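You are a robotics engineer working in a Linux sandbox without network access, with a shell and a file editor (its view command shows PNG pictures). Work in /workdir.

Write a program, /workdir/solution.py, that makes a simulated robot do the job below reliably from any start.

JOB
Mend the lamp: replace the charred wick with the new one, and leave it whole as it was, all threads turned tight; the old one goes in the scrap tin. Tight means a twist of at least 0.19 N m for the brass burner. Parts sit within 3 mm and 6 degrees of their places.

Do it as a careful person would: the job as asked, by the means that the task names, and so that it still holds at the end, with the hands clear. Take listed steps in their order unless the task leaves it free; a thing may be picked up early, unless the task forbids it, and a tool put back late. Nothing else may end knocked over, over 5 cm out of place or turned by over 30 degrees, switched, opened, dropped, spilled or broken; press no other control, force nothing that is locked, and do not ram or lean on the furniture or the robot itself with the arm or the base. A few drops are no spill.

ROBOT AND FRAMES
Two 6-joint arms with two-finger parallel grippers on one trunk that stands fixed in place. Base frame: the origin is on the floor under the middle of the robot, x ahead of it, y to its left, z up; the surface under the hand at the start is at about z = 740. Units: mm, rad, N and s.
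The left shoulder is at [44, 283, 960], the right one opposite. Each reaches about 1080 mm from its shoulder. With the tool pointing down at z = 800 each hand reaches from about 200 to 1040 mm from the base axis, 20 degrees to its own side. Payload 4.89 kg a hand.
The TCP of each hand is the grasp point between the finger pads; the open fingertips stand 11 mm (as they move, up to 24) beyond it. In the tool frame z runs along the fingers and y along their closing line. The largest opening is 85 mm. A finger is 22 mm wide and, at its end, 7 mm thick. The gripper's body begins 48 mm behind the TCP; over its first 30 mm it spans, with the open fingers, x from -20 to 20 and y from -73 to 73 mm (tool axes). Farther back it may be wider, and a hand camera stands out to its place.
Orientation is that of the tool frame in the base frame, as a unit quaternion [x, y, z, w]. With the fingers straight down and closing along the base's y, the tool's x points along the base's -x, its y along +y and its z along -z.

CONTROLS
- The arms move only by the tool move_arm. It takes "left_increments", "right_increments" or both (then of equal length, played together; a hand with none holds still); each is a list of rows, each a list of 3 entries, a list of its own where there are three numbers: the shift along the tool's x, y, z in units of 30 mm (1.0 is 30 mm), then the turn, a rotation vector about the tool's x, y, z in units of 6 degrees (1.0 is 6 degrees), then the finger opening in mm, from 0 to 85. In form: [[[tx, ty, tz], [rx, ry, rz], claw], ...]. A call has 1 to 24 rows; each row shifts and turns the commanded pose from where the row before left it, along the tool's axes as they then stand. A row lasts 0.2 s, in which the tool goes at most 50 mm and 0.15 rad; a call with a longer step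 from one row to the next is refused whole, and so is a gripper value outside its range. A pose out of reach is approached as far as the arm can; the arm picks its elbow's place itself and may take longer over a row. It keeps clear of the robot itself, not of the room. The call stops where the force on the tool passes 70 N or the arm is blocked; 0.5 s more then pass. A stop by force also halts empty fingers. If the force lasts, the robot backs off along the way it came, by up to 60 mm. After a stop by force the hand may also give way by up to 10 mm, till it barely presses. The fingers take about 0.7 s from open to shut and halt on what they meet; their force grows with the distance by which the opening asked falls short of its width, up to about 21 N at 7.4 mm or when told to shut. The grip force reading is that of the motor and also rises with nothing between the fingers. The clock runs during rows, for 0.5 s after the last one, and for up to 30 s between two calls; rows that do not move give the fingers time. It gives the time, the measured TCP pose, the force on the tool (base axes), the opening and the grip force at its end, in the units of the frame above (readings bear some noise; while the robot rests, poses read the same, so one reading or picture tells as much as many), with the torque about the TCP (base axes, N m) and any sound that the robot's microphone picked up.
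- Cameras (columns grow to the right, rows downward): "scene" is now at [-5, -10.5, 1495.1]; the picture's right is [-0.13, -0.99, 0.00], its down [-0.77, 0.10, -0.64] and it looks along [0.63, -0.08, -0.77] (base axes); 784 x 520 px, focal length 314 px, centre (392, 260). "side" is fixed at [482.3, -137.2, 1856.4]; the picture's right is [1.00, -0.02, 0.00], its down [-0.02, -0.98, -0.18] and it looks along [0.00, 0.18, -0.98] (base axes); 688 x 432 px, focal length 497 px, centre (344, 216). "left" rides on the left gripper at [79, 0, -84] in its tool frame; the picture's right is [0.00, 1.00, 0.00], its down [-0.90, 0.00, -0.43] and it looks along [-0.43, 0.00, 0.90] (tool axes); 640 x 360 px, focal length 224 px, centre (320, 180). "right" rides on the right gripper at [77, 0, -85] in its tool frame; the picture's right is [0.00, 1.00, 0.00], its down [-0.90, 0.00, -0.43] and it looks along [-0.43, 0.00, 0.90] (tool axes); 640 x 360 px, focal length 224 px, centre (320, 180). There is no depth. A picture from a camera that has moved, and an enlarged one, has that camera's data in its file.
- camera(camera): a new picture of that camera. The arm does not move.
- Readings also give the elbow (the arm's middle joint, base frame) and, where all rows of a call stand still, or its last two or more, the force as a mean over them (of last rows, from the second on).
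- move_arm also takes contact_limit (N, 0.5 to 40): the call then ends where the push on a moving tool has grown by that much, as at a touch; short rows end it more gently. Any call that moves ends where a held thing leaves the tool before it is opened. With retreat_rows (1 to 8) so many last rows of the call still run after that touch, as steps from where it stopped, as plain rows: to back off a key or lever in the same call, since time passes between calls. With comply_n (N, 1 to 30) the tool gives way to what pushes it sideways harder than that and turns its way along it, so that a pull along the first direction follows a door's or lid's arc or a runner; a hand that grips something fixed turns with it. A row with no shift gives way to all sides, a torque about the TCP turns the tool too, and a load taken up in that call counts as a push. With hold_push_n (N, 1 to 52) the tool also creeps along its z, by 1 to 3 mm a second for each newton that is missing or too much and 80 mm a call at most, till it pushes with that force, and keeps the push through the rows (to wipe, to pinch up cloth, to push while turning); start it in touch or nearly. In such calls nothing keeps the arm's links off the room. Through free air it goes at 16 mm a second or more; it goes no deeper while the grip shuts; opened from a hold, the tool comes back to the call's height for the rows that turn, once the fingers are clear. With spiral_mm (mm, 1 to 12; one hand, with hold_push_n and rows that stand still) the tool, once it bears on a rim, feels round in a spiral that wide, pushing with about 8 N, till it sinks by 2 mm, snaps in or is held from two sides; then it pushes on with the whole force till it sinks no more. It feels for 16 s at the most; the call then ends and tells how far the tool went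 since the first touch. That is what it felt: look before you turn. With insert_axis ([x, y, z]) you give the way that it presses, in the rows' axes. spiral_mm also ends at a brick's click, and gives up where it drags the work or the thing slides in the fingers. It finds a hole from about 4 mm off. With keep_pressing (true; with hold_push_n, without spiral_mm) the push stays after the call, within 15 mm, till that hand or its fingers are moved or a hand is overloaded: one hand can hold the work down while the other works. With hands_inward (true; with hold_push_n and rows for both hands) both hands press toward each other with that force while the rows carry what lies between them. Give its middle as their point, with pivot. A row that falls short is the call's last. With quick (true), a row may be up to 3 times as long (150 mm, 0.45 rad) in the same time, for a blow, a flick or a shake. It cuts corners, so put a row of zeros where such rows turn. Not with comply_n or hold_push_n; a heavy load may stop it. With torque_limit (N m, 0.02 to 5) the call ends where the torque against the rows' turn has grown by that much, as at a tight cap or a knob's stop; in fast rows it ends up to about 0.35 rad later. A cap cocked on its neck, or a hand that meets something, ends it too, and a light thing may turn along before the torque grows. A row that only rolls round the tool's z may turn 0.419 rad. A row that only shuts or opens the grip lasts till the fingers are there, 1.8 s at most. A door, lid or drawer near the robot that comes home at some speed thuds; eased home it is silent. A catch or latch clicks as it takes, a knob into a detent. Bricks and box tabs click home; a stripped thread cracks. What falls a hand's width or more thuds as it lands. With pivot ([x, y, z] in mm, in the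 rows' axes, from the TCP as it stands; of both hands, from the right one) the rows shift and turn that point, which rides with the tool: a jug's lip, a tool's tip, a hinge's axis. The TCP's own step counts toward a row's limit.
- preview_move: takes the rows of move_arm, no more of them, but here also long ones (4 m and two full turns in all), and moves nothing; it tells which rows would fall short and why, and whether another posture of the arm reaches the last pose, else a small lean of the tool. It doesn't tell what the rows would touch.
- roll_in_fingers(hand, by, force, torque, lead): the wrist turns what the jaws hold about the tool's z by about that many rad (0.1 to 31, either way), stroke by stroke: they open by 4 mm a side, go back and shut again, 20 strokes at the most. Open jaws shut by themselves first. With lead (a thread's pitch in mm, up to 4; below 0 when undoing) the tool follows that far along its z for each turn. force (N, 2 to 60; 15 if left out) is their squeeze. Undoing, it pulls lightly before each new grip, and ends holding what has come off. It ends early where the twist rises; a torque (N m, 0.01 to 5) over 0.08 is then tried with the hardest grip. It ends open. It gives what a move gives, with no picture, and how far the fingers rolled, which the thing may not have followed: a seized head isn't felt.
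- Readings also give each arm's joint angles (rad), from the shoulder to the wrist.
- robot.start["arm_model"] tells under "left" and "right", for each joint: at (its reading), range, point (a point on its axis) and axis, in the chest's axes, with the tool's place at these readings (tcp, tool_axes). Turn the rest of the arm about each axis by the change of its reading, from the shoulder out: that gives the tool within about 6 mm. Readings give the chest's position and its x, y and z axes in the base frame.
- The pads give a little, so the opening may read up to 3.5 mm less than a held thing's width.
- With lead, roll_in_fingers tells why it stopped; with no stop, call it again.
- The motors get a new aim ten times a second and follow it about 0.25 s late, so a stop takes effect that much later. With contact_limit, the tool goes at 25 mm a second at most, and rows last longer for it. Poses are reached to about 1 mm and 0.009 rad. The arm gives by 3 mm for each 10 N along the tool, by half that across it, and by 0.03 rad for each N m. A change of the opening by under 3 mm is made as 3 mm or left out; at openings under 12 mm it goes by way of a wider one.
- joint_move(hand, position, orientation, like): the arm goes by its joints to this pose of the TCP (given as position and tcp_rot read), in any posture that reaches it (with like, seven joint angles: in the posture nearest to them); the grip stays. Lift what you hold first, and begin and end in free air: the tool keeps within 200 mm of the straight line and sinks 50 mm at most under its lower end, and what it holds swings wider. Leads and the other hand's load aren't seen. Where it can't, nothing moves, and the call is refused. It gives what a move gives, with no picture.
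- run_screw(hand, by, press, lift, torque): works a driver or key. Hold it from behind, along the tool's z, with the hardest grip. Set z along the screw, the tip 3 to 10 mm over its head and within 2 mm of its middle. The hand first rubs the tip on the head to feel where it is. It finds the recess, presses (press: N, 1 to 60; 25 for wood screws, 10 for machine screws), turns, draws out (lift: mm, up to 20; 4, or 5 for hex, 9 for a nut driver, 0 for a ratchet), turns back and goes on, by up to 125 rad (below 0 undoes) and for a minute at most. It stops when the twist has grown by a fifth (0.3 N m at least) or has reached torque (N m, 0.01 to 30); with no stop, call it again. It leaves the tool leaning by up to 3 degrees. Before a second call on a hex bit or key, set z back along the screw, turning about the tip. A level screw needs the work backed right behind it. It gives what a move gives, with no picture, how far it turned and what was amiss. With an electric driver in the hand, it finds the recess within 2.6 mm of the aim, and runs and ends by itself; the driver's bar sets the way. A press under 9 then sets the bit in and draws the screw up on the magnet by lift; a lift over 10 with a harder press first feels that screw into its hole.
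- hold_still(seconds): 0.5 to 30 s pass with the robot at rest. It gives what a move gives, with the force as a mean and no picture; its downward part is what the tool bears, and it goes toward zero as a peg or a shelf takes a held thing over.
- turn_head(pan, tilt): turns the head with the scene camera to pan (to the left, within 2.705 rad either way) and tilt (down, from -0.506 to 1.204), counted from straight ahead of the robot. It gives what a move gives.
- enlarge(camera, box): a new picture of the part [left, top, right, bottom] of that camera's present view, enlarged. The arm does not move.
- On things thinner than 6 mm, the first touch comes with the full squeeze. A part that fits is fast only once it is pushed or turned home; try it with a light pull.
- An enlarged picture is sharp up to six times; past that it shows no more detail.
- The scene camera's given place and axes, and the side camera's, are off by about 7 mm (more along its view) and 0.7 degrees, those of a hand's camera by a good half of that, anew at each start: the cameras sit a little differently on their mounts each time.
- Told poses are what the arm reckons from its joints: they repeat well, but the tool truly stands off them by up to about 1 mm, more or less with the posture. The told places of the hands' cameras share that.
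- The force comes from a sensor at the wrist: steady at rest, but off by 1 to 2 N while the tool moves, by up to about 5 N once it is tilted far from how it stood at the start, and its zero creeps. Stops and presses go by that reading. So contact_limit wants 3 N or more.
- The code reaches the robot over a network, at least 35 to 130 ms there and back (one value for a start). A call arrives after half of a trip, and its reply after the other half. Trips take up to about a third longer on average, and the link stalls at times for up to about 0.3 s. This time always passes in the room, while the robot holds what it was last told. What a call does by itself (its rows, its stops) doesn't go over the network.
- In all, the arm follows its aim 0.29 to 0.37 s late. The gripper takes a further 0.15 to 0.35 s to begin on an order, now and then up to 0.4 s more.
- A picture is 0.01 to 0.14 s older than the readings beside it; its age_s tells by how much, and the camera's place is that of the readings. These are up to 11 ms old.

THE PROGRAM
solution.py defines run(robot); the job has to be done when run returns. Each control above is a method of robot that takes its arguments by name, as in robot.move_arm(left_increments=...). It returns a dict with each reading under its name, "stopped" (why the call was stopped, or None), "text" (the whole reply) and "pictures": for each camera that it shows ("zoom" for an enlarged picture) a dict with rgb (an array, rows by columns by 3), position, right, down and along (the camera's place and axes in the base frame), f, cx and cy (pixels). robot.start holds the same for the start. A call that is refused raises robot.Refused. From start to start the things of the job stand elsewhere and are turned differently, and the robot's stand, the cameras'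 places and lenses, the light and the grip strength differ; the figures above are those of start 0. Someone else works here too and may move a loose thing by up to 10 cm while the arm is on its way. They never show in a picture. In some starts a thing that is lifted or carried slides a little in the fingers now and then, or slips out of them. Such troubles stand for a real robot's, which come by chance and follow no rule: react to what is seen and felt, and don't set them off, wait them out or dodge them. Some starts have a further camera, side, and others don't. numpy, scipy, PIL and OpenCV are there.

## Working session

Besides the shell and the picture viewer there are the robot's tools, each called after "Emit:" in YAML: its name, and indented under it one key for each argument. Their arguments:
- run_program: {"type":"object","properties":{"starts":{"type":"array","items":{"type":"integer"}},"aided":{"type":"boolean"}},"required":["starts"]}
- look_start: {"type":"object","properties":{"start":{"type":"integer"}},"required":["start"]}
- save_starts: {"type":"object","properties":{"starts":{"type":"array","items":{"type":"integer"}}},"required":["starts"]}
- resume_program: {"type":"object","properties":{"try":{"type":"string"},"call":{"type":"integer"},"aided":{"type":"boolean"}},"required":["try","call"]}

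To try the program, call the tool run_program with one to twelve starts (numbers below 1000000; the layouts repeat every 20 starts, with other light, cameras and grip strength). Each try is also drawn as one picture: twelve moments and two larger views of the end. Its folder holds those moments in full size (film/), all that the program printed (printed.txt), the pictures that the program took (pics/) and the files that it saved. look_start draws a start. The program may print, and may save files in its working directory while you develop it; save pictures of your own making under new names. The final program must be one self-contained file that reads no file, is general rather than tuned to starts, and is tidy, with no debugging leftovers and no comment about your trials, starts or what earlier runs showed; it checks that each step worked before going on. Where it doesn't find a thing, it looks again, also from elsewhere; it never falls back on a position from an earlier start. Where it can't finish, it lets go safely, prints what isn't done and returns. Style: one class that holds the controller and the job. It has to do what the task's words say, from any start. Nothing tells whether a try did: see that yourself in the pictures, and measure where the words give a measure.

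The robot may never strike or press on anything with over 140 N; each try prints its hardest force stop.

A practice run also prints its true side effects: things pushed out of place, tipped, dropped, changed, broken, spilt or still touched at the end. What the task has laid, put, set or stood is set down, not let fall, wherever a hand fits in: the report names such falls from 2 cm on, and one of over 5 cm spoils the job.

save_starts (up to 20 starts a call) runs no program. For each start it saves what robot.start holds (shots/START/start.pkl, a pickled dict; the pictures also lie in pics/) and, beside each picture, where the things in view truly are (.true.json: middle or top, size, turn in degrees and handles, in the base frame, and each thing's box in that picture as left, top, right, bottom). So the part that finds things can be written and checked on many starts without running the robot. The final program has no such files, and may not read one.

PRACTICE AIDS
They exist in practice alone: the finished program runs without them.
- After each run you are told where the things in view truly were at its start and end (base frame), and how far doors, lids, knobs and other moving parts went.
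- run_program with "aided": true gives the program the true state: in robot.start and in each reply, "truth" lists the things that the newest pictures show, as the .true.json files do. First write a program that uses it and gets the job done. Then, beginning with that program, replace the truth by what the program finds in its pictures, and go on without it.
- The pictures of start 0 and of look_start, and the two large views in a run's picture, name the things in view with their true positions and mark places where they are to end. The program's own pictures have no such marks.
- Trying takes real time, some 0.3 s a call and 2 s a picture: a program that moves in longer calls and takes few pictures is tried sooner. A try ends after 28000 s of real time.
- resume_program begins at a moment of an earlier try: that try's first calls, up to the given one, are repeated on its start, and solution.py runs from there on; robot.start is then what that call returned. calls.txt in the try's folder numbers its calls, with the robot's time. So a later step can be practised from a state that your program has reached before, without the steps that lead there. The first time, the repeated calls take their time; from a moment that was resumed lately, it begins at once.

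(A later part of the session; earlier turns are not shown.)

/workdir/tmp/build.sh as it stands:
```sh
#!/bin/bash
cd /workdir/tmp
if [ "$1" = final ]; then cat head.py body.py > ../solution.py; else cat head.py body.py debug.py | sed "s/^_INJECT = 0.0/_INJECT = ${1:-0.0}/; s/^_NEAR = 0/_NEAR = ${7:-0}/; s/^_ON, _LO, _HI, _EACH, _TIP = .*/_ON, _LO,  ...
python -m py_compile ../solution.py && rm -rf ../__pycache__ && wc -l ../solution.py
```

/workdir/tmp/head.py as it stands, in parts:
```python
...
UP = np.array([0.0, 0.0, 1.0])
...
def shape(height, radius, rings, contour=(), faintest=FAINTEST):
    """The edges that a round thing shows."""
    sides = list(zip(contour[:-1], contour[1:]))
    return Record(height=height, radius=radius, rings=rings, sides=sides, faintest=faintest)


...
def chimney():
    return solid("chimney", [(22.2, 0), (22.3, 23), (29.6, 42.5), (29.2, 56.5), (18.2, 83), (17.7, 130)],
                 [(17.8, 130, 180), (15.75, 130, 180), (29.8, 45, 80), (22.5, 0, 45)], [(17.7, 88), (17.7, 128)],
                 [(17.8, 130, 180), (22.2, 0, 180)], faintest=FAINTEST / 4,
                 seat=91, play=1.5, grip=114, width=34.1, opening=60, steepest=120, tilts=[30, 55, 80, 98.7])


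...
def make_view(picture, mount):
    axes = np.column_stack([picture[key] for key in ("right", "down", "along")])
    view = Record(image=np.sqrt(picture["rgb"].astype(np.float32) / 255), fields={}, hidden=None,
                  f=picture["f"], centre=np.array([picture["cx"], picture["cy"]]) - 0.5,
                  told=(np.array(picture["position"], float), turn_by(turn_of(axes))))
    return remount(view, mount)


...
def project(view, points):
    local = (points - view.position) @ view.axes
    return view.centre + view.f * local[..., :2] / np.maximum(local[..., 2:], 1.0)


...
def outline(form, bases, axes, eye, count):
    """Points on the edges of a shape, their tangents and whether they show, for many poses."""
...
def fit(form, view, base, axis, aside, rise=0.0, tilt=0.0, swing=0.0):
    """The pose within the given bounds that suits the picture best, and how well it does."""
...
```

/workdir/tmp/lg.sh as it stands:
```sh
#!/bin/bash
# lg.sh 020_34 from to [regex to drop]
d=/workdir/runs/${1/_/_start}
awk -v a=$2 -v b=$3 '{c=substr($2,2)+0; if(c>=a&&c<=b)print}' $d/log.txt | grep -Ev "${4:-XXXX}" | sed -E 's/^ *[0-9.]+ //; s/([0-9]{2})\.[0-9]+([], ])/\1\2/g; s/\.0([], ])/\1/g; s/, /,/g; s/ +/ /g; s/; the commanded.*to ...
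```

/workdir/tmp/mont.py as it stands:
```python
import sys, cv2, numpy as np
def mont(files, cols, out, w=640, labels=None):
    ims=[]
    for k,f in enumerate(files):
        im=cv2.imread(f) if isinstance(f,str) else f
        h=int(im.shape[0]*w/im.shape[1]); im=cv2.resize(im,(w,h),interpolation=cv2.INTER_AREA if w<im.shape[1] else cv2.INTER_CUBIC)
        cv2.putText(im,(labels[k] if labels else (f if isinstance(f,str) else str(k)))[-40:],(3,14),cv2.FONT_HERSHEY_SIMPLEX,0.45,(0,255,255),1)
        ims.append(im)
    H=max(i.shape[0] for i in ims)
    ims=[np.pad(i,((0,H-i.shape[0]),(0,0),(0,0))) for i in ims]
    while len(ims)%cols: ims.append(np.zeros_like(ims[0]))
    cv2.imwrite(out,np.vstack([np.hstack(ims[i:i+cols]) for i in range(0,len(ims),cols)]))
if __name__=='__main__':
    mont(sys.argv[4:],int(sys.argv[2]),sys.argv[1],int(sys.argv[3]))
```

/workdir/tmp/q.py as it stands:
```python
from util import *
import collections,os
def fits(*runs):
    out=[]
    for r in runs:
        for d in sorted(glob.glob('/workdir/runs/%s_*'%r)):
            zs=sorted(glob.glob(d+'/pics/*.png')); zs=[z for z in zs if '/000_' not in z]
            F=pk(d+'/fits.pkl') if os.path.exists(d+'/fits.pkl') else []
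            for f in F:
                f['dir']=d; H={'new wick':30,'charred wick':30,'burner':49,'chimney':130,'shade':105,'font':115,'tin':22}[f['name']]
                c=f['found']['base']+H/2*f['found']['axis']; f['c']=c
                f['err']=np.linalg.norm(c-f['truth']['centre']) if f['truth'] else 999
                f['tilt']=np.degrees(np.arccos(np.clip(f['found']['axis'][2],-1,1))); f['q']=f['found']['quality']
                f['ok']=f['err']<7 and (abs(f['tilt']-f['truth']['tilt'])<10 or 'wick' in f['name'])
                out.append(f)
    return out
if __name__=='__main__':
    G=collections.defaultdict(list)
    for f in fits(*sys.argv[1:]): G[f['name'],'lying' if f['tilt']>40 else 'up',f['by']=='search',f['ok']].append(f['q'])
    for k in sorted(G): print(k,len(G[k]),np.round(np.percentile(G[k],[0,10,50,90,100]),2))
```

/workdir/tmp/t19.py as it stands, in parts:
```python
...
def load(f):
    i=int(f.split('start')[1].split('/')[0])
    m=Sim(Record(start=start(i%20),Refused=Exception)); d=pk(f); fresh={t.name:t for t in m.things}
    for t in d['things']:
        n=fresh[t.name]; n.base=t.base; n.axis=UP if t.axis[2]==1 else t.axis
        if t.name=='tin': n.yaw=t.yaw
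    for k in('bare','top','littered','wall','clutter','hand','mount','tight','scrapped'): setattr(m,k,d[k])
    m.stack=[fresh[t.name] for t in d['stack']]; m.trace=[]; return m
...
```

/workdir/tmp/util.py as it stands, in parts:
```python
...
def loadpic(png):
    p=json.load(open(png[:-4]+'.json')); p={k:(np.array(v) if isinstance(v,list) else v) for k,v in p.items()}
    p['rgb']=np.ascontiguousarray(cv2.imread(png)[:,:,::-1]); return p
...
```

Emit:
run_program:
  starts: [148,149,150,151,152,153,154,155,156,157,158,159]

```text
start 148: the program ran to its end; ended at 381 s after 221 calls; force stops 0; side effects: none; picture: runs/037_start148/film.png
truly, at the start (base frame, mm): oil lamp font middle [617.0, 83.0, 797.0], turned -78.0 degrees; wick middle [671.0, 252.0, 755.0], turned -3.0 degrees; glass chimney middle [617.0, 83.0, 896.0], turned -78.0 degrees; milk glass shade middle [617.0, 83.0, 890.0], turned -78.0 degrees; brass burner middle [617.0, 83.0, 842.0], turned -78.0 degrees; scrap tin top [632.0, -183.0, 744.0], turned -61.0 degrees; lamp leaflet middle [924.0, 309.0, 873.0], turned -90.0 degrees; scrap tin middle [632.0, -183.0, 751.0], turned -61.0 degrees; brass stem middle [545.0, -430.0, 762.0], turned -90.0 degrees; scrolled arm middle [683.0, -457.0, 781.0], turned 0.0 degrees
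truly, at the end (base frame, mm): oil lamp font middle [616.0, 83.0, 797.0], turned -78.0 degrees; wick middle [617.0, 83.0, 842.0], turned -13.0 degrees; glass chimney middle [616.0, 84.0, 896.0], turned -78.0 degrees; milk glass shade middle [618.0, 83.0, 891.0], turned -75.0 degrees; brass burner middle [616.0, 83.0, 843.0], turned 20.0 degrees; charred wick middle [633.0, -182.0, 759.0], turned -77.0 degrees; scrap tin top [632.0, -183.0, 744.0], turned -61.0 degrees; brass stem middle [545.0, -430.0, 762.0], turned -90.0 degrees; ruby bead middle [545.0, -497.0, 754.0], turned -90.0 degrees; scrap tin middle [632.0, -183.0, 751.0], turned -61.0 degrees; brass hub middle [545.0, -585.0, 754.0], turned -90.0 degrees
The lamp is mended.

start 149: the program ran to its end; ended at 382 s after 216 calls; force stops 0; side effects: none; picture: runs/037_start149/film.png
truly, at the start (base frame, mm): oil lamp font middle [764.0, 244.0, 797.0], turned -69.0 degrees; wick middle [628.0, 380.0, 755.0], turned 3.0 degrees; glass chimney middle [764.0, 244.0, 896.0], turned -69.0 degrees; milk glass shade middle [764.0, 244.0, 890.0], turned -69.0 degrees; brass burner middle [764.0, 244.0, 842.0], turned -69.0 degrees; scrap tin top [686.0, -160.0, 744.0], turned -57.0 degrees
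truly, at the end (base frame, mm): oil lamp font middle [762.0, 245.0, 797.0], turned -69.0 degrees; wick middle [762.0, 245.0, 842.0], turned 2.0 degrees; glass chimney middle [763.0, 245.0, 896.0], turned -68.0 degrees; milk glass shade middle [763.0, 245.0, 891.0], turned -69.0 degrees; brass burner middle [762.0, 245.0, 843.0], turned 17.0 degrees; charred wick middle [685.0, -158.0, 759.0], turned -68.0 degrees; scrap tin top [686.0, -160.0, 744.0], turned -57.0 degrees; lamp leaflet middle [1027.0, 366.0, 873.0], turned -90.0 degrees
The lamp is mended.

start 150: the program ran to its end; ended at 388 s after 218 calls; force stops 0; side effects: none; picture: runs/037_start150/film.png
truly, at the start (base frame, mm): oil lamp font middle [715.0, 189.0, 797.0], turned -70.0 degrees; wick middle [689.0, 61.0, 755.0], turned -179.0 degrees; glass chimney middle [715.0, 189.0, 896.0], turned -70.0 degrees; milk glass shade middle [715.0, 189.0, 890.0], turned -70.0 degrees; brass burner middle [715.0, 189.0, 842.0], turned -70.0 degrees; scrap tin top [753.0, -177.0, 744.0], turned -81.0 degrees; scrap tin middle [753.0, -177.0, 751.0], turned -81.0 degrees
truly, at the end (base frame, mm): oil lamp font middle [715.0, 189.0, 797.0], turned -70.0 degrees; wick middle [716.0, 189.0, 842.0], turned 165.0 degrees; glass chimney middle [715.0, 189.0, 896.0], turned -69.0 degrees; milk glass shade middle [716.0, 189.0, 891.0], turned -73.0 degrees; brass burner middle [715.0, 189.0, 843.0], turned 19.0 degrees; charred wick middle [752.0, -177.0, 759.0], turned -70.0 degrees; scrap tin top [753.0, -177.0, 744.0], turned -81.0 degrees; lamp leaflet middle [974.0, 259.0, 873.0], turned -90.0 degrees; brass stem middle [595.0, -480.0, 762.0], turned -90.0 degrees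; ruby bead middle [595.0, -547.0, 754.0], turned -90.0 degrees
The lamp is mended.

start 151: the program ran to its end; ended at 388 s after 217 calls; force stops 0; side effects: none; picture: runs/037_start151/film.png
truly, at the start (base frame, mm): oil lamp font middle [644.0, 59.0, 797.0], turned -127.0 degrees; wick middle [651.0, 282.0, 755.0], turned -124.0 degrees; glass chimney middle [644.0, 59.0, 896.0], turned -127.0 degrees; milk glass shade middle [644.0, 59.0, 890.0], turned -127.0 degrees; brass burner middle [644.0, 59.0, 842.0], turned -127.0 degrees; scrap tin top [626.0, -322.0, 744.0], turned -102.0 degrees; scrap tin middle [626.0, -322.0, 751.0], turned -102.0 degrees; lamp leaflet middle [964.0, 212.0, 873.0], turned -90.0 degrees
truly, at the end (base frame, mm): oil lamp font middle [644.0, 61.0, 797.0], turned -130.0 degrees; wick middle [644.0, 62.0, 842.0], turned -129.0 degrees; glass chimney middle [645.0, 61.0, 896.0], turned -126.0 degrees; milk glass shade middle [645.0, 62.0, 891.0], turned -131.0 degrees; brass burner middle [644.0, 61.0, 843.0], turned -46.0 degrees; charred wick middle [624.0, -323.0, 759.0], turned -126.0 degrees; scrap tin top [626.0, -322.0, 744.0], turned -102.0 degrees; lamp leaflet middle [964.0, 212.0, 873.0], turned -90.0 degrees; brass stem middle [595.0, -530.0, 762.0], turned -90.0 degrees
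The lamp is mended.

start 152: the program ran to its end; ended at 385 s after 213 calls; force stops 0; side effects: none; picture: runs/037_start152/film.png
truly, at the start (base frame, mm): oil lamp font middle [752.0, 157.0, 797.0], turned -105.0 degrees; wick middle [670.0, 278.0, 755.0], turned 105.0 degrees; glass chimney middle [752.0, 157.0, 896.0], turned -105.0 degrees; milk glass shade middle [752.0, 157.0, 890.0], turned -105.0 degrees; brass burner middle [752.0, 157.0, 842.0], turned -105.0 degrees; scrap tin top [752.0, -188.0, 744.0], turned -66.0 degrees; scrap tin middle [752.0, -188.0, 751.0], turned -66.0 degrees
truly, at the end (base frame, mm): oil lamp font middle [751.0, 157.0, 797.0], turned -105.0 degrees; wick middle [751.0, 157.0, 842.0], turned 104.0 degrees; glass chimney middle [752.0, 157.0, 896.0], turned -105.0 degrees; milk glass shade middle [752.0, 157.0, 891.0], turned -105.0 degrees; brass burner middle [751.0, 157.0, 843.0], turned 2.0 degrees; charred wick middle [753.0, -187.0, 759.0], turned -104.0 degrees; scrap tin top [752.0, -188.0, 744.0], turned -66.0 degrees; lamp leaflet middle [1024.0, 309.0, 873.0], turned -90.0 degrees
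The lamp is mended.

start 153: the program ran to its end; ended at 399 s after 228 calls; force stops 0; side effects: none; picture: runs/037_start153/film.png
truly, at the start (base frame, mm): oil lamp font middle [718.0, 61.0, 797.0], turned -77.0 degrees; wick middle [779.0, -126.0, 755.0], turned -150.0 degrees; glass chimney middle [718.0, 61.0, 896.0], turned -77.0 degrees; milk glass shade middle [718.0, 61.0, 890.0], turned -77.0 degrees; brass burner middle [718.0, 61.0, 842.0], turned -77.0 degrees; scrap tin top [816.0, -299.0, 744.0], turned -77.0 degrees
truly, at the end (base frame, mm): oil lamp font middle [719.0, 61.0, 797.0], turned -76.0 degrees; wick middle [719.0, 61.0, 842.0], turned -156.0 degrees; glass chimney middle [719.0, 60.0, 896.0], turned -76.0 degrees; milk glass shade middle [718.0, 60.0, 891.0], turned -75.0 degrees; brass burner middle [719.0, 61.0, 843.0], turned 18.0 degrees; charred wick middle [816.0, -297.0, 759.0], turned -75.0 degrees; scrap tin top [816.0, -299.0, 744.0], turned -77.0 degrees; lamp leaflet middle [1024.0, 209.0, 873.0], turned -90.0 degrees
The lamp is mended.

start 154: the program ran to its end; ended at 393 s after 216 calls; force stops 0; side effects: none; picture: runs/037_start154/film.png
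truly, at the start (base frame, mm): oil lamp font middle [625.0, 197.0, 797.0], turned -90.0 degrees; wick middle [718.0, 273.0, 755.0], turned 143.0 degrees; glass chimney middle [625.0, 197.0, 896.0], turned -90.0 degrees; milk glass shade middle [625.0, 197.0, 890.0], turned -90.0 degrees; brass burner middle [625.0, 197.0, 842.0], turned -90.0 degrees; scrap tin top [728.0, -105.0, 744.0], turned -118.0 degrees
truly, at the end (base frame, mm): oil lamp font middle [625.0, 198.0, 797.0], turned -91.0 degrees; wick middle [625.0, 198.0, 842.0], turned 142.0 degrees; glass chimney middle [625.0, 197.0, 896.0], turned -90.0 degrees; milk glass shade middle [625.0, 198.0, 891.0], turned -89.0 degrees; brass burner middle [625.0, 198.0, 843.0], turned 2.0 degrees; charred wick middle [728.0, -104.0, 759.0], turned -91.0 degrees; scrap tin top [728.0, -105.0, 744.0], turned -118.0 degrees; brass stem middle [595.0, -430.0, 762.0], turned -90.0 degrees; ruby bead middle [595.0, -497.0, 754.0], turned -90.0 degrees; lamp leaflet middle [974.0, 309.0, 873.0], turned -90.0 degrees
The lamp is mended.

start 155: the program ran to its end; ended at 394 s after 216 calls; force stops 0; side effects: none; picture: runs/037_start155/film.png
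truly, at the start (base frame, mm): oil lamp font middle [761.0, 141.0, 797.0], turned -74.0 degrees; wick middle [642.0, 265.0, 755.0], turned -102.0 degrees; glass chimney middle [761.0, 141.0, 896.0], turned -74.0 degrees; milk glass shade middle [761.0, 141.0, 890.0], turned -74.0 degrees; brass burner middle [761.0, 141.0, 842.0], turned -74.0 degrees; scrap tin top [679.0, -197.0, 744.0], turned -116.0 degrees; scrap tin middle [679.0, -197.0, 751.0], turned -116.0 degrees; brass stem middle [595.0, -380.0, 762.0], turned -90.0 degrees; scrolled arm middle [733.0, -407.0, 781.0], turned 0.0 degrees; ruby bead middle [595.0, -447.0, 754.0], turned -90.0 degrees
truly, at the end (base frame, mm): oil lamp font middle [761.0, 141.0, 797.0], turned -74.0 degrees; wick middle [761.0, 142.0, 842.0], turned -104.0 degrees; glass chimney middle [762.0, 141.0, 896.0], turned -74.0 degrees; milk glass shade middle [762.0, 141.0, 891.0], turned -74.0 degrees; brass burner middle [761.0, 141.0, 843.0], turned 48.0 degrees; charred wick middle [677.0, -195.0, 759.0], turned -72.0 degrees; scrap tin top [679.0, -197.0, 744.0], turned -116.0 degrees; lamp leaflet middle [974.0, 359.0, 873.0], turned -90.0 degrees; tree leaflet middle [976.0, -69.0, 873.0], turned 90.0 degrees; brass stem middle [595.0, -380.0, 762.0], turned -90.0 degrees; ruby bead middle [595.0, -447.0, 754.0], turned -90.0 degrees; brass hub middle [595.0, -535.0, 754.0], turned -90.0 degrees
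The lamp is mended.

start 156: the program ran to its end; ended at 385 s after 214 calls; force stops 0; side effects: none; picture: runs/037_start156/film.png
truly, at the start (base frame, mm): oil lamp font middle [765.0, -78.0, 797.0], turned -39.0 degrees; wick middle [708.0, 194.0, 755.0], turned -130.0 degrees; glass chimney middle [765.0, -78.0, 896.0], turned -39.0 degrees; milk glass shade middle [765.0, -78.0, 890.0], turned -39.0 degrees; brass burner middle [765.0, -78.0, 842.0], turned -39.0 degrees; scrap tin top [711.0, -249.0, 744.0], turned -85.0 degrees; scrap tin middle [711.0, -249.0, 751.0], turned -85.0 degrees; brass stem middle [645.0, -530.0, 762.0], turned -90.0 degrees; scrolled arm middle [783.0, -557.0, 781.0], turned 0.0 degrees
truly, at the end (base frame, mm): oil lamp font middle [763.0, -79.0, 797.0], turned -40.0 degrees; wick middle [763.0, -79.0, 842.0], turned -132.0 degrees; glass chimney middle [763.0, -79.0, 896.0], turned -38.0 degrees; milk glass shade middle [763.0, -79.0, 891.0], turned -40.0 degrees; brass burner middle [763.0, -79.0, 843.0], turned 77.0 degrees; charred wick middle [710.0, -248.0, 759.0], turned -38.0 degrees; scrap tin top [711.0, -249.0, 744.0], turned -85.0 degrees; scrap tin middle [711.0, -249.0, 751.0], turned -85.0 degrees; tree leaflet middle [1026.0, -219.0, 873.0], turned 90.0 degrees
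The lamp is mended.

start 157: the program ran to its end; ended at 500 s after 297 calls; force stops 0; side effects: none; picture: runs/037_start157/film.png
truly, at the start (base frame, mm): oil lamp font middle [797.0, 239.0, 797.0], turned -79.0 degrees; wick middle [720.0, 344.0, 755.0], turned -41.0 degrees; glass chimney middle [797.0, 239.0, 896.0], turned -79.0 degrees; milk glass shade middle [797.0, 239.0, 890.0], turned -79.0 degrees; brass burner middle [797.0, 239.0, 842.0], turned -79.0 degrees; scrap tin top [807.0, -150.0, 744.0], turned -102.0 degrees
truly, at the end (base frame, mm): oil lamp font middle [797.0, 240.0, 797.0], turned -79.0 degrees; wick middle [797.0, 240.0, 842.0], turned -41.0 degrees; glass chimney middle [796.0, 240.0, 896.0], turned -76.0 degrees; milk glass shade middle [798.0, 241.0, 891.0], turned -78.0 degrees; brass burner middle [797.0, 240.0, 843.0], turned 47.0 degrees; charred wick middle [806.0, -150.0, 759.0], turned -78.0 degrees; scrap tin top [807.0, -150.0, 744.0], turned -102.0 degrees; lamp leaflet middle [1016.0, 315.0, 873.0], turned -90.0 degrees
Setback: the chimney does not go down into its place.
The lamp is mended.

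start 158: the program ran to its end; ended at 376 s after 217 calls; force stops 0; side effects: none; picture: runs/037_start158/film.png
truly, at the start (base frame, mm): oil lamp font middle [575.0, 106.0, 797.0], turned -14.0 degrees; wick middle [390.0, 113.0, 755.0], turned 31.0 degrees; glass chimney middle [575.0, 106.0, 896.0], turned -14.0 degrees; milk glass shade middle [575.0, 106.0, 890.0], turned -14.0 degrees; brass burner middle [575.0, 106.0, 842.0], turned -14.0 degrees; scrap tin top [759.0, -154.0, 744.0], turned -6.0 degrees; lamp leaflet middle [718.0, 377.0, 873.0], turned -45.0 degrees; scrap tin middle [759.0, -154.0, 751.0], turned -6.0 degrees
truly, at the end (base frame, mm): oil lamp font middle [575.0, 106.0, 797.0], turned -14.0 degrees; wick middle [576.0, 106.0, 842.0], turned 30.0 degrees; glass chimney middle [576.0, 106.0, 896.0], turned -15.0 degrees; milk glass shade middle [575.0, 106.0, 891.0], turned -14.0 degrees; brass burner middle [575.0, 106.0, 843.0], turned 81.0 degrees; charred wick middle [759.0, -154.0, 759.0], turned -13.0 degrees; scrap tin top [759.0, -154.0, 744.0], turned -6.0 degrees; lamp leaflet middle [718.0, 377.0, 873.0], turned -45.0 degrees
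The lamp is mended.

start 159: the program ran to its end; ended at 385 s after 216 calls; force stops 0; side effects: none; picture: runs/037_start159/film.png
truly, at the start (base frame, mm): oil lamp font middle [705.0, -60.0, 797.0], turned -107.0 degrees; wick middle [624.0, 234.0, 755.0], turned -95.0 degrees; glass chimney middle [705.0, -60.0, 896.0], turned -107.0 degrees; milk glass shade middle [705.0, -60.0, 890.0], turned -107.0 degrees; brass burner middle [705.0, -60.0, 842.0], turned -107.0 degrees; scrap tin top [657.0, -275.0, 744.0], turned -84.0 degrees; scrap tin middle [657.0, -275.0, 751.0], turned -84.0 degrees; brass stem middle [595.0, -480.0, 762.0], turned -90.0 degrees; scrolled arm middle [733.0, -507.0, 781.0], turned 0.0 degrees; scrolled arm middle [733.0, -549.0, 781.0], turned 0.0 degrees; ruby bead middle [595.0, -547.0, 754.0], turned -90.0 degrees; tree leaflet middle [976.0, -169.0, 873.0], turned 90.0 degrees
truly, at the end (base frame, mm): oil lamp font middle [705.0, -59.0, 797.0], turned -106.0 degrees; wick middle [705.0, -59.0, 842.0], turned -96.0 degrees; glass chimney middle [705.0, -59.0, 896.0], turned -109.0 degrees; milk glass shade middle [705.0, -59.0, 891.0], turned -107.0 degrees; brass burner middle [705.0, -59.0, 843.0], turned -13.0 degrees; charred wick middle [655.0, -275.0, 759.0], turned -108.0 degrees; scrap tin top [657.0, -275.0, 744.0], turned -84.0 degrees; tree leaflet middle [976.0, -169.0, 873.0], turned 90.0 degrees; scrap tin middle [657.0, -275.0, 751.0], turned -84.0 degrees
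The lamp is mended.
```

```bash
cd /workdir/tmp; cp ../solution.py final_037.py; ./build.sh 0.0
```

```text
1554 ../solution.py
```

Emit:
run_program:
  starts: [157]
  aided: true

```text
start 157: the program ran to its end; ended at 369 s after 221 calls; force stops 0; side effects: none; picture: runs/038_start157/film.png
truly, at the start (base frame, mm): oil lamp font middle [797.0, 239.0, 797.0], turned -79.0 degrees; wick middle [720.0, 344.0, 755.0], turned -41.0 degrees; glass chimney middle [797.0, 239.0, 896.0], turned -79.0 degrees; milk glass shade middle [797.0, 239.0, 890.0], turned -79.0 degrees; brass burner middle [797.0, 239.0, 842.0], turned -79.0 degrees; scrap tin top [807.0, -150.0, 744.0], turned -102.0 degrees
truly, at the end (base frame, mm): oil lamp font middle [797.0, 240.0, 797.0], turned -79.0 degrees; wick middle [797.0, 240.0, 842.0], turned -40.0 degrees; glass chimney middle [797.0, 240.0, 896.0], turned -79.0 degrees; milk glass shade middle [797.0, 239.0, 890.0], turned -78.0 degrees; brass burner middle [797.0, 240.0, 842.0], turned 14.0 degrees; charred wick middle [806.0, -150.0, 759.0], turned -78.0 degrees; scrap tin top [807.0, -150.0, 744.0], turned -102.0 degrees; lamp leaflet middle [1016.0, 315.0, 873.0], turned -90.0 degrees
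The lamp is mended.
real 889 s, cpu 20 s, robot 369 s, pics 67, calls 221
```

```bash
cd /workdir/runs/037_start157; wc -l calls.txt; sed -n 175,232p calls.txt | cut -c1-170; ls pics | sed -n 50,72p | grep png | tr '\n' ' '
```

```text
297 calls.txt
175 297.9 s move_arm
176 298.7 s move_arm
177 300.1 s move_arm
178 302.2 s move_arm
179 302.2 s enlarge
180 304.9 s move_arm
181 304.9 s enlarge
182 308.7 s move_arm
183 308.8 s enlarge
184 310.3 s move_arm
185 310.4 s enlarge
186 314.1 s move_arm
187 315.9 s move_arm
188 316.0 s enlarge
189 317.8 s move_arm
190 317.9 s enlarge
191 320.6 s move_arm
192 324.9 s move_arm
193 326.5 s move_arm
194 326.6 s enlarge
195 327.8 s move_arm
196 332.1 s move_arm
197 333.7 s move_arm
198 333.8 s enlarge
199 335.0 s move_arm
200 337.4 s move_arm
201 338.7 s move_arm
202 338.7 s enlarge
203 339.9 s move_arm
204 344.2 s move_arm
205 345.9 s move_arm
206 345.9 s enlarge
207 347.1 s move_arm
208 349.5 s move_arm
209 350.8 s move_arm
210 350.8 s enlarge
211 352.1 s move_arm
212 356.4 s move_arm
213 358.0 s move_arm
214 358.1 s enlarge
215 359.4 s move_arm
216 363.8 s move_arm
217 365.4 s move_arm
218 365.4 s enlarge
219 366.6 s move_arm
220 369.0 s move_arm
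221 370.2 s move_arm
222 371.3 s move_arm
223 373.9 s move_arm
224 373.9 s enlarge
225 377.8 s move_arm
226 377.8 s enlarge
227 380.0 s move_arm
228 380.0 s enlarge
229 381.2 s move_arm
230 387.0 s move_arm
231 387.1 s enlarge
232 389.6 s move_arm
057_zoom.png 060_zoom.png 065_zoom.png 071_zoom.png 073_zoom.png 076_zoom.png 078_zoom.png 110_zoom.png 115_zoom.png 119_zoom.png 121_zoom.png 123_zoom.png 
```

```bash
cd /workdir/runs/037_start157; ls pics | grep png | awk -F_ '$1>=172 && $1<=285' | tr '\n' ' '; cd /workdir/tmp; python - <<'E'
import cv2,glob
from mont import mont
fs=[f for f in sorted(glob.glob('/workdir/runs/037_start157/pics/*.png'))]
sel=[f for f in fs if 183<=int(f.split('/')[-1][:3])<=218]
print(len(sel))
mont([cv2.imread(f) for f in sel[:12]],4,'m.png',380)
E
```

```text
172_zoom.png 175_zoom.png 179_zoom.png 180_zoom.png 181_zoom.png 212_zoom.png 214_zoom.png 216_zoom.png 219_zoom.png 222_zoom.png 224_zoom.png 228_zoom.png 233_zoom.png 237_zoom.png 242_zoom.png 246_zoom.png 250_zoom.png 255_zoom.png 261_zoom.png 263_zoom.png 265_zoom.png 269_zoom.png 274_zoom.png 276_zoom.png 278_zoom.png 280_zoom.png 284_zoom.png 3
```

View /workdir/tmp/m.png

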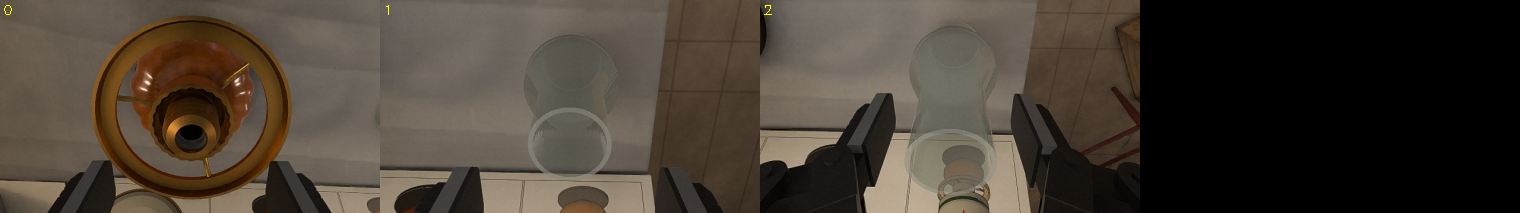

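```bash
cd /workdir/tmp; python - <<'E'
import cv2,glob,json,numpy as np
from mont import mont
fs=[f for f in sorted(glob.glob('/workdir/runs/037_start157/pics/*.png'))]
sel=[f for f in fs if 219<=int(f.split('/')[-1][:3])<=265]
for f in sel:
    j=json.load(open(f[:-4]+'.json')); print(f[-12:], np.round(j['position'],1), np.round(j['along'],3))
mont([cv2.imread(f) for f in sel[:12]],4,'m.png',400)
E
```

```text
219_zoom.png [745.  456.6 938.8] [ 0.431  0.002 -0.902]
222_zoom.png [ 717.8  338.  1105.7] [ 0.431  0.002 -0.902]
224_zoom.png [ 719.   240.3 1109.6] [ 0.431  0.002 -0.902]
228_zoom.png [ 719.4  240.3 1074.6] [ 0.426  0.01  -0.904]
233_zoom.png [ 718.3  240.9 1074. ] [ 0.435  0.005 -0.9  ]
237_zoom.png [ 716.1  239.1 1072. ] [ 0.443  0.012 -0.896]
242_zoom.png [ 718.4  240.  1072.1] [ 0.451  0.012 -0.892]
246_zoom.png [ 713.7  242.  1070.5] [ 0.464  0.014 -0.886]
250_zoom.png [ 715.7  237.5 1071.2] [ 0.464  0.018 -0.886]
255_zoom.png [ 712.5  237.4 1069.5] [ 0.48   0.024 -0.877]
261_zoom.png [ 730.5   11.2 1105.6] [ 0.427 -0.001 -0.904]
263_zoom.png [ 572.5  353.6 1106.4] [ 0.429  0.004 -0.903]
265_zoom.png [ 720.8  401.  1105.9] [ 0.429  0.003 -0.903]
```

View /workdir/tmp/m.png

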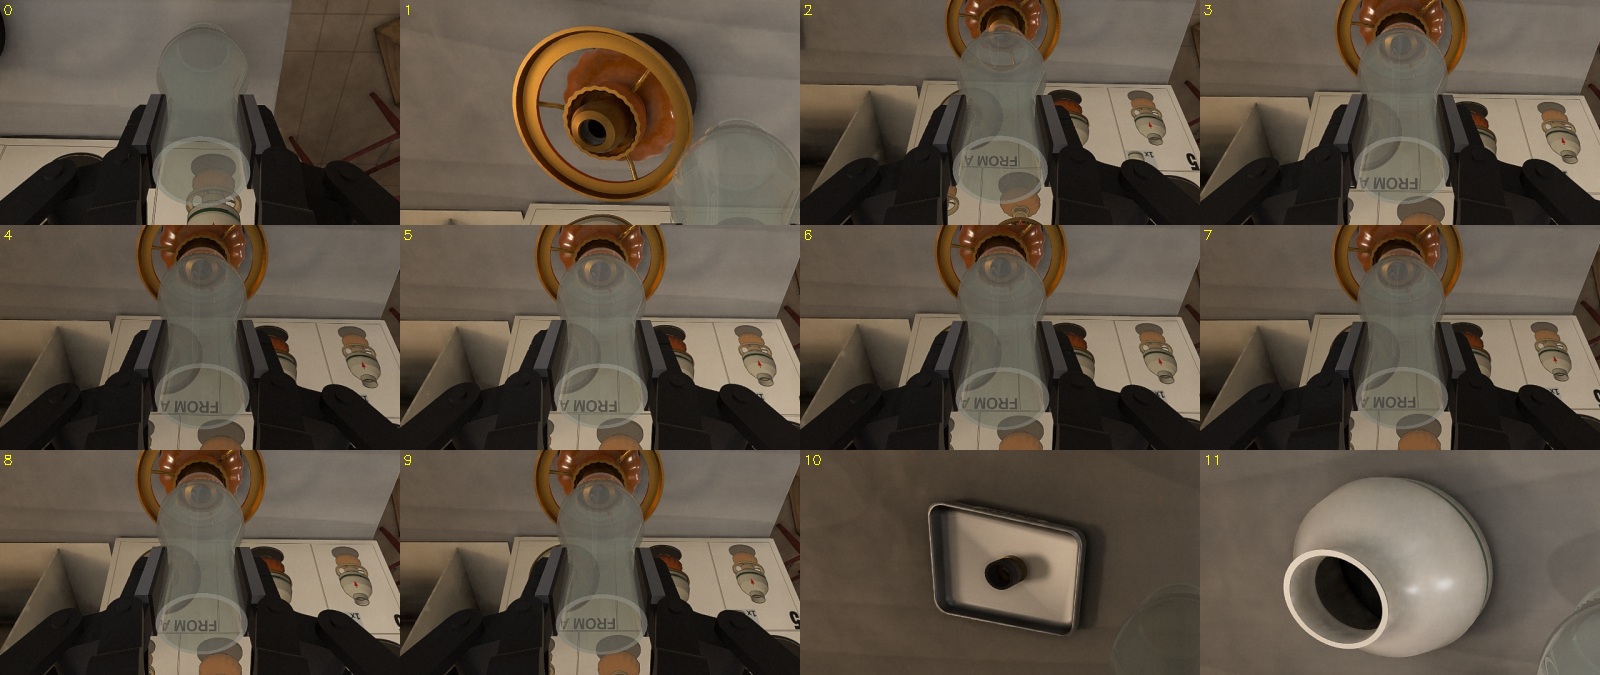

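```bash
cd /workdir/tmp; cat > t33.py <<'E'
from t13 import *
import json
d='/workdir/runs/037_start157/pics/'
ch=chimney(); ims=[]
for n in (219,224,228,233,237,242,246,250,255):
    p=loadpic(d+'%03d_zoom.png'%n); v=make_view(p,np.zeros(6))
    # pose in camera frame is what matters: put the camera as in 219
    if n==219: P,A=v.position.copy(),v.axes.copy(); b0=np.array([P[0]+79,P[1],740.])
    v.position,v.axes=P,A
    f=fit(ch.above,v,b0,UP,6,6,0.12)
    print(n,round(f.quality,2),np.round(f.base-b0,1),np.round(f.base+130*f.axis-b0,1),np.round(np.degrees(f.axis[:2]),1),v.centre.round(1),round(v.f))
    im=(v.image[:,:,::-1]**1.2*255).astype(np.uint8).copy()
    pts,_,s=outline(ch.above,f.base[None],f.axis[None],v.position,36)
    for u in project(v,pts[0][s[0]]): cv2.circle(im,tuple(int(x) for x in np.round(u*16)),14,(0,0,255),-1,cv2.LINE_AA,4)
    ims.append(im[:,im.shape[1]//2-130:im.shape[1]//2+130])
from mont import mont
mont([ims[k] for k in (0,1,2,5,8)],5,'m.png',320)
E
python t33.py; cd ../runs; for d in 03[3-8]_start*; do [ -f $d/log.txt ] && awk -v d=$d '/> pick/{w=$5} /> lower/{z=$7; zz=$0} /check_load p/{c=$0} / at \[/{ if(w=="chimney" && z~/^831/){ print d, $6, $7,$8,$9,$10} }' $d/log.txt; done | tail -22
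```

```text
219 0.69 [-5.6 -0.5  3.5] [-5.400e+00 -1.000e-01  1.335e+02] [0.1 0.2] [324.8 111.2] 397
224 0.73 [-6.1 -0.3  3.5] [-5.500e+00 -1.000e-01  1.335e+02] [0.3 0.1] [322.9 113.2] 386
228 0.74 [-6.8 -0.2  3.5] [ -5.1   0.  133.5] [0.7 0.1] [324.7 112. ] 388
233 0.74 [-8.  -0.8  3.6] [ -4.7   0.2 133.6] [1.4 0.4] [324.7 113.2] 386
237 0.75 [-8.2 -0.9  3.7] [ -4.6   0.2 133.6] [1.6 0.5] [322.9 113.8] 382
242 0.75 [-10.4  -1.5   3.7] [ -3.8   0.4 133.5] [2.9 0.8] [324.6 115.5] 382
246 0.75 [-10.3  -1.4   3.8] [ -4.    0.4 133.6] [2.8 0.8] [323.7 117.3] 377
250 0.74 [-11.2  -1.6   3.8] [ -3.5   0.4 133.5] [3.4 0.9] [322.9 117.3] 377
255 0.74 [-11.7  -1.7   3.8] [ -3.3   0.5 133.5] [3.7 1. ] [322.8 118.4] 375
033_start146 945.5] F [0.0, 0.0, 1.4]
033_start147 944.7] F [-1.3, 0.3, 1.8]
034_start60 945.8] F [0.4, 0.2, 0.8]
034_start62 945.1] F [0.1, 0.3, 1.4]
034_start63 945.1] F [0.8, 0.7, 1.0]
034_start64 946.4] F [-0.6, 0.3, 1.1]
034_start65 945.0] F [-0.3, 0.1, 1.1]
034_start66 944.5] F [-1.0, 0.5, 0.4]
034_start78 945.5] F [0.5, -0.1, 1.6]
034_start87 945.9] F [-0.5, 0.0, 0.5]
035_start142 946.1] F [0.1, -0.7, 0.6]
035_start68 945.7] F [-0.2, -0.5, 1.1]
035_start69 945.3] F [-1.1, 0.5, 1.9]
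035_start71 945.0] F [-0.2, 0.2, 1.2]
035_start73 945.5] F [0.4, 0.4, 1.1]
035_start74 944.9] F [0.5, -0.3, 0.5]
036_start61 944.8] F [-0.7, 0.2, 1.2]
036_start75 945.4] F [-0.5, 0.2, 1.1]
036_start76 945.8] F [0.1, -0.2, 0.8]
036_start77 945.4] F [-0.1, 0.5, 1.0]
036_start79 945.1] F [0.5, 0.1, 0.9]
038_start157 945.8] F [0.9, 0.1, 0.4]
```

View /workdir/tmp/m.png

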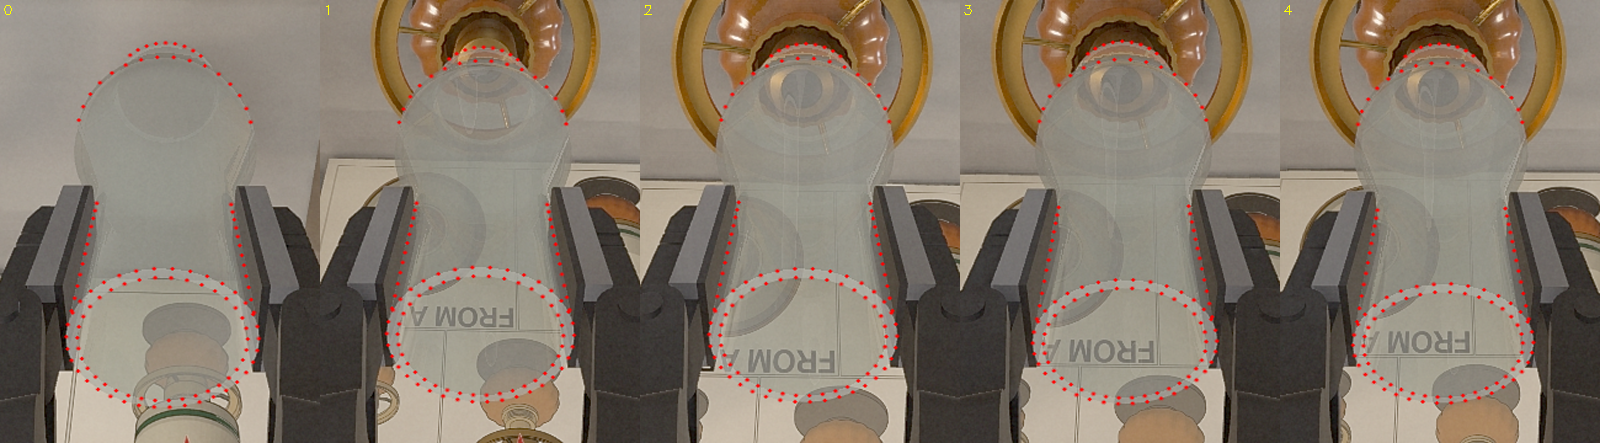

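```bash
cd /workdir/runs/037_start157; awk 'NR>=221{printf "%s:%.1f%s ", $1, $2-p, ($4=="enlarge"?"E":"")} {p=$2}' calls.txt; echo; cd /workdir/tmp; python - <<'E'
import cv2,glob,json,numpy as np
fs=[f for f in sorted(glob.glob('/workdir/runs/037_start157/pics/*.png'))]
for f in fs:
    if int(f.split('/')[-1][:3])>265 or 205<int(f.split('/')[-1][:3])<219:
        j=json.load(open(f[:-4]+'.json')); print(f[-12:-9], np.round(j['position'],1), np.round(j['along'][:2],3),end=' | ')
E
echo; ./lg.sh 038_157 176 200 "grip"
```

```text
221:1.2 222:1.1 223:2.6 224:0.0E 225:3.9 226:0.0E 227:2.2 228:0.0E 229:1.2 230:5.8 231:0.1E 232:2.5 233:1.8 234:1.4 235:2.0 236:0.1E 237:1.4 238:0.1E 239:3.7 240:0.1E 241:2.1 242:0.0E 243:3.7 244:1.6 245:0.1E 246:1.8 247:0.1E 248:2.5 249:4.3 250:1.6 251:0.1E 252:1.1 253:4.3 254:1.6 255:0.1E 256:1.1 257:4.4 258:1.6 259:0.0E 260:1.2 261:4.3 262:1.6 263:0.1E 264:1.9 265:2.5 266:2.1 267:0.0E 268:1.2 269:4.3 270:1.6 271:0.1E 272:1.1 273:4.7 274:1.2 275:2.0 276:0.1E 277:1.9 278:4.7 279:0.0E 280:3.6 281:0.1E 282:2.0 283:0.1E 284:5.1 285:2.8 286:0.1E 287:2.1 288:0.1E 289:0.3E 290:1.9 291:5.5 292:2.3 293:1.2 294:2.0 295:0.0E 296:1.1 297:1.2 
212 [ 719.6  237.1 1004.7] [0.43  0.018] | 214 [ 746.6  456.2 1003.3] [0.431 0.002] | 216 [744.9 456.7 938.6] [0.431 0.002] | 269 [684.1 422.5 978.4] [0.481 0.016] | 274 [683.1 421.6 998.4] [0.489 0.016] | 276 [ 692.2  422.6 1003.2] [0.431 0.005] | 278 [691.2 422.8 938.4] [0.431 0.005] | 280 [691.2 422.9 938.5] [0.431 0.005] | 284 [ 719.4  338.2 1106.5] [0.431 0.005] | 286 [ 720.7  239.8 1109.5] [0.432 0.006] | 290 [ 720.6  240.5 1073.8] [0.432 0.007] | 294 [ 719.7  240.2 1073. ] [0.432 0.007] | 299 [ 717.7  240.4 1072.8] [0.44  0.006] | 303 [ 721.5  239.5 1073.5] [0.432 0.007] | 307 [ 716.4  241.8 1070.4] [0.459 0.013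] | 311 [ 717.2  237.7 1070.9] [0.459 0.024] | 317 [ 714.8  238.4 1090.3] [0.47  0.019] | 320 [571.3 195.  991.6] [ 0.432 -0.005] | 322 [571.1 192.3 926.8] [0.433 0.003] | 324 [571.2 192.3 926.9] [0.432 0.004] | 328 [ 719.4  401.7 1173.9] [0.43  0.002] | 330 [ 721.2  241.4 1177.1] [0.43  0.002] | 331 [ 721.2  241.5 1177.1] [0.43  0.002] | 337 [ 720.5  241.2 1089.4] [0.43  0.003] | 
c176 < roll -0.04 = -0.04
c176 Tz 0.32 F [0.5,0.3,-0.2] w 53 z 856.0
c177 < roll -0.04 = -0.04
c177 Tz 0.32 F [0.8,-0.6,0.4] w 53 z 856.0
c178 < roll -0.04 = -0.04
c178 Tz 0.33 F [0,0.1,0.3] w 53 z 856.0
c179 < roll -0.05 = -0.05
c179 Tz 0.44 F [0.8,0.1,0.1] w 53 z 856.0
c179 > let_go
c182 fit burner let_go p52 [6,6,0.12] q 0.79 c [797,240,842] d [-0.6,0.19,-0.16] tilt 0.26 ERR [0.12,-0.01,0.34] ttilt 0
c182 > bring chimney put_on_lamp
c182 < plan chimney [[797,240,831],[0,0,1]] = ['left',0,0]
c182 > pick chimney left 0 0.0
c184 fit chimney sight p53 [15] q 0.73 c [823,447,805] d [-0.4,0.47,0] tilt 0 ERR [0.73,-0.17,0] ttilt 0
c186 fit chimney sight p54 [8] q 0.66 c [824,448,805] d [0.28,0.3,0] tilt 0 ERR [1,0.1,0] ttilt 0
c188 fit chimney sight p55 [8] q 0.68 c [823,447,805] d [-0.15,-0.23,0] tilt 0 ERR [0.86,-0.1,0] ttilt 0
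c191 fit burner sight p56 [15] q 0.81 c [796,240,842] d [-0.37,0.46,0] tilt 0 ERR [-0.34,0.51,0.5] ttilt 0
c191 > lower [796,240,831] [0,0,1] 36.0
c192 > check_load
c193 fit chimney check_load p57 [10,10,0.2] q 0.73 c [795,240,976] d [-0.5,0.28,-0.09] tilt 0.08 ERR [0.45,0.2,0.21] ttilt 0
c195 STOP row 21 (left hand): touch [795,240,945] F [0.9,0.1,0.4] Tz 0 w 36.0
c195 at [795,240,945] F [0.9,0.1,0.4]
c195 > let_go
c198 fit chimney let_go p58 [6,6,0.12] q 0.7 c [797,240,896] d [0.65,-0.58,0.08] tilt 0.24 ERR [0.11,0.12,0.08] ttilt 0
c198 > bring shade put_on_lamp
c198 < plan shade [[796,240,838],[0,0,1]] = ['left',0,0]
c198 > pick shade left 0 0.0
```

```bash
cd /workdir; cat > solution.py <<'E'
import numpy as np
def run(robot):
    def show(tag, r):
        print(tag, r['left_position'], r['left_ft_force'], r['left_ft_torque'], (r['stopped'] or '')[:22])
    def truth():
        r = robot.camera(camera='left')
        print('   ', [(t['name'], t['centre'], t['tilt']) for t in r['truth'] if t['name'] in ('glass chimney', 'brass burner', 'oil lamp font')])
    show('start', robot.start); truth()
    def down(mm, step, **kw):
        return robot.move_arm(left_increments=[[[0, 0, np.sign(mm) * step / 30], [0, 0, 0], 0.0]] * int(abs(mm) / step), **kw)
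    show('down', down(32, 4)); truth()
    for k in range(9):
        r = down(1.5, 1.5); show(k, r)
        if abs(r['left_ft_force'][2]) > 14: break
    truth()
    r = robot.move_arm(left_increments=[[[0, 0, 0], [0, 0, 0], 60.0]]); show('open', r); truth()
E
```

```text
(no output)
```

Emit:
resume_program:
  try: "037_start157"
  call: 191
  aided: true

```text
start 157: the program ran to its end; ended at 332 s after 15 calls; force stops 0; side effects: none; picture: runs/039_start157/film.png
truly, at the start (base frame, mm): oil lamp font middle [797.0, 239.0, 797.0], turned -79.0 degrees; wick middle [720.0, 344.0, 755.0], turned -41.0 degrees; glass chimney middle [797.0, 239.0, 896.0], turned -79.0 degrees; milk glass shade middle [797.0, 239.0, 890.0], turned -79.0 degrees; brass burner middle [797.0, 239.0, 842.0], turned -79.0 degrees; scrap tin top [807.0, -150.0, 744.0], turned -102.0 degrees
truly, at the end (base frame, mm): oil lamp font middle [797.0, 240.0, 797.0], turned -79.0 degrees; wick middle [797.0, 240.0, 842.0], turned -41.0 degrees; glass chimney middle [797.0, 240.0, 896.0], turned -79.0 degrees; milk glass shade middle [648.0, 193.0, 792.0], turned -78.0 degrees; brass burner middle [797.0, 240.0, 843.0], turned 47.0 degrees; charred wick middle [806.0, -150.0, 759.0], turned -78.0 degrees; scrap tin top [807.0, -150.0, 744.0], turned -102.0 degrees; lamp leaflet middle [1016.0, 315.0, 873.0], turned -90.0 degrees; scrap tin middle [807.0, -150.0, 751.0], turned -102.0 degrees; tree leaflet middle [1026.0, -119.0, 873.0], turned 90.0 degrees
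start [796.0, 240.2, 989.8] [1.1, -0.1, -0.3] [0.01, 0.16, 0.01] 
    [('oil lamp font', [797.0, 240.0, 797.0], 0), ('glass chimney', [797.0, 240.0, 940.0], 1), ('brass burner', [797.0, 240.0, 843.0], 0)]
down [796.0, 240.2, 957.4] [0.7, -0.5, -1.4] [-0.01, 0.11, 0.01] 
    [('oil lamp font', [797.0, 240.0, 797.0], 0), ('glass chimney', [797.0, 240.0, 908.0], 1), ('brass burner', [797.0, 240.0, 843.0], 0)]
0 [796.4, 240.2, 956.6] [0.5, -0.4, -0.1] [0.0, 0.08, 0.01] 
1 [796.2, 240.1, 954.2] [0.0, -0.3, -0.9] [-0.02, 0.0, 0.01] 
2 [796.3, 240.1, 952.5] [0.4, -0.3, -0.7] [0.02, 0.06, 0.01] 
3 [796.4, 239.9, 951.6] [0.7, -0.4, -0.3] [0.05, 0.12, 0.01] 
4 [796.3, 240.0, 950.7] [0.1, 0.3, 0.7] [-0.06, 0.05, 0.01] 
5 [795.4, 240.1, 947.9] [0.4, -1.1, -0.5] [0.09, 0.05, 0.0] 
6 [795.7, 240.1, 947.0] [0.2, -0.2, -0.7] [0.01, 0.02, 0.01] 
7 [795.7, 240.2, 945.8] [0.3, -0.2, -0.7] [0.0, 0.05, 0.0] 
8 [795.6, 240.2, 945.8] [-0.1, 0.3, 2.1] [-0.05, 0.04, 0.0] 
    [('oil lamp font', [797.0, 240.0, 797.0], 0), ('glass chimney', [797.0, 240.0, 896.0], 0), ('brass burner', [797.0, 240.0, 843.0], 0)]
open [795.5, 240.0, 943.7] [0.0, -0.3, -0.3] [0.03, 0.01, 0.01] 
    [('oil lamp font', [797.0, 240.0, 797.0], 0), ('glass chimney', [797.0, 240.0, 896.0], 0), ('brass burner', [797.0, 240.0, 843.0], 0)]
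```

```bash
cd /workdir; cat > solution.py <<'E'
import numpy as np
def run(robot):
    def show(tag, r):
        print(tag, r['left_position'], r['left_ft_force'], r['left_ft_torque'], (r['stopped'] or '')[:22]); return r
    def truth():
        r = robot.camera(camera='left')
        print('   ', [(t['centre'], t['tilt']) for t in r['truth'] if t['name'] in ('glass chimney',)])
    def down(mm, step, **kw):
        return robot.move_arm(left_increments=[[[0, 0, np.sign(mm) * step / 30], [0, 0, 0], 0.0]] * int(abs(mm) / step), **kw)
    def side(x, y):
        return robot.move_arm(left_increments=[[[-x / 30, y / 30, 0], [0, 0, 0], 0.0]] * 1)
    for dx, dy in ((0, 0), (0.7, 0), (0.7, 0), (0, 0.7), (-1.4, 0), (-1.4, 0), (0, -0.7), (0, -1.0)):
        r = side(dx, dy)
        r = show((dx, dy), down(60, 2.5, contact_limit=6))
        if r['left_position'][2] > 948 and r['left_position'][2] < 960:
            r = show('  again', down(10, 1, contact_limit=6)); truth()
        n = int((990 - r['left_position'][2]) / 4)
        down(-4 * n, 4)
E
```

```text
(no output)
```

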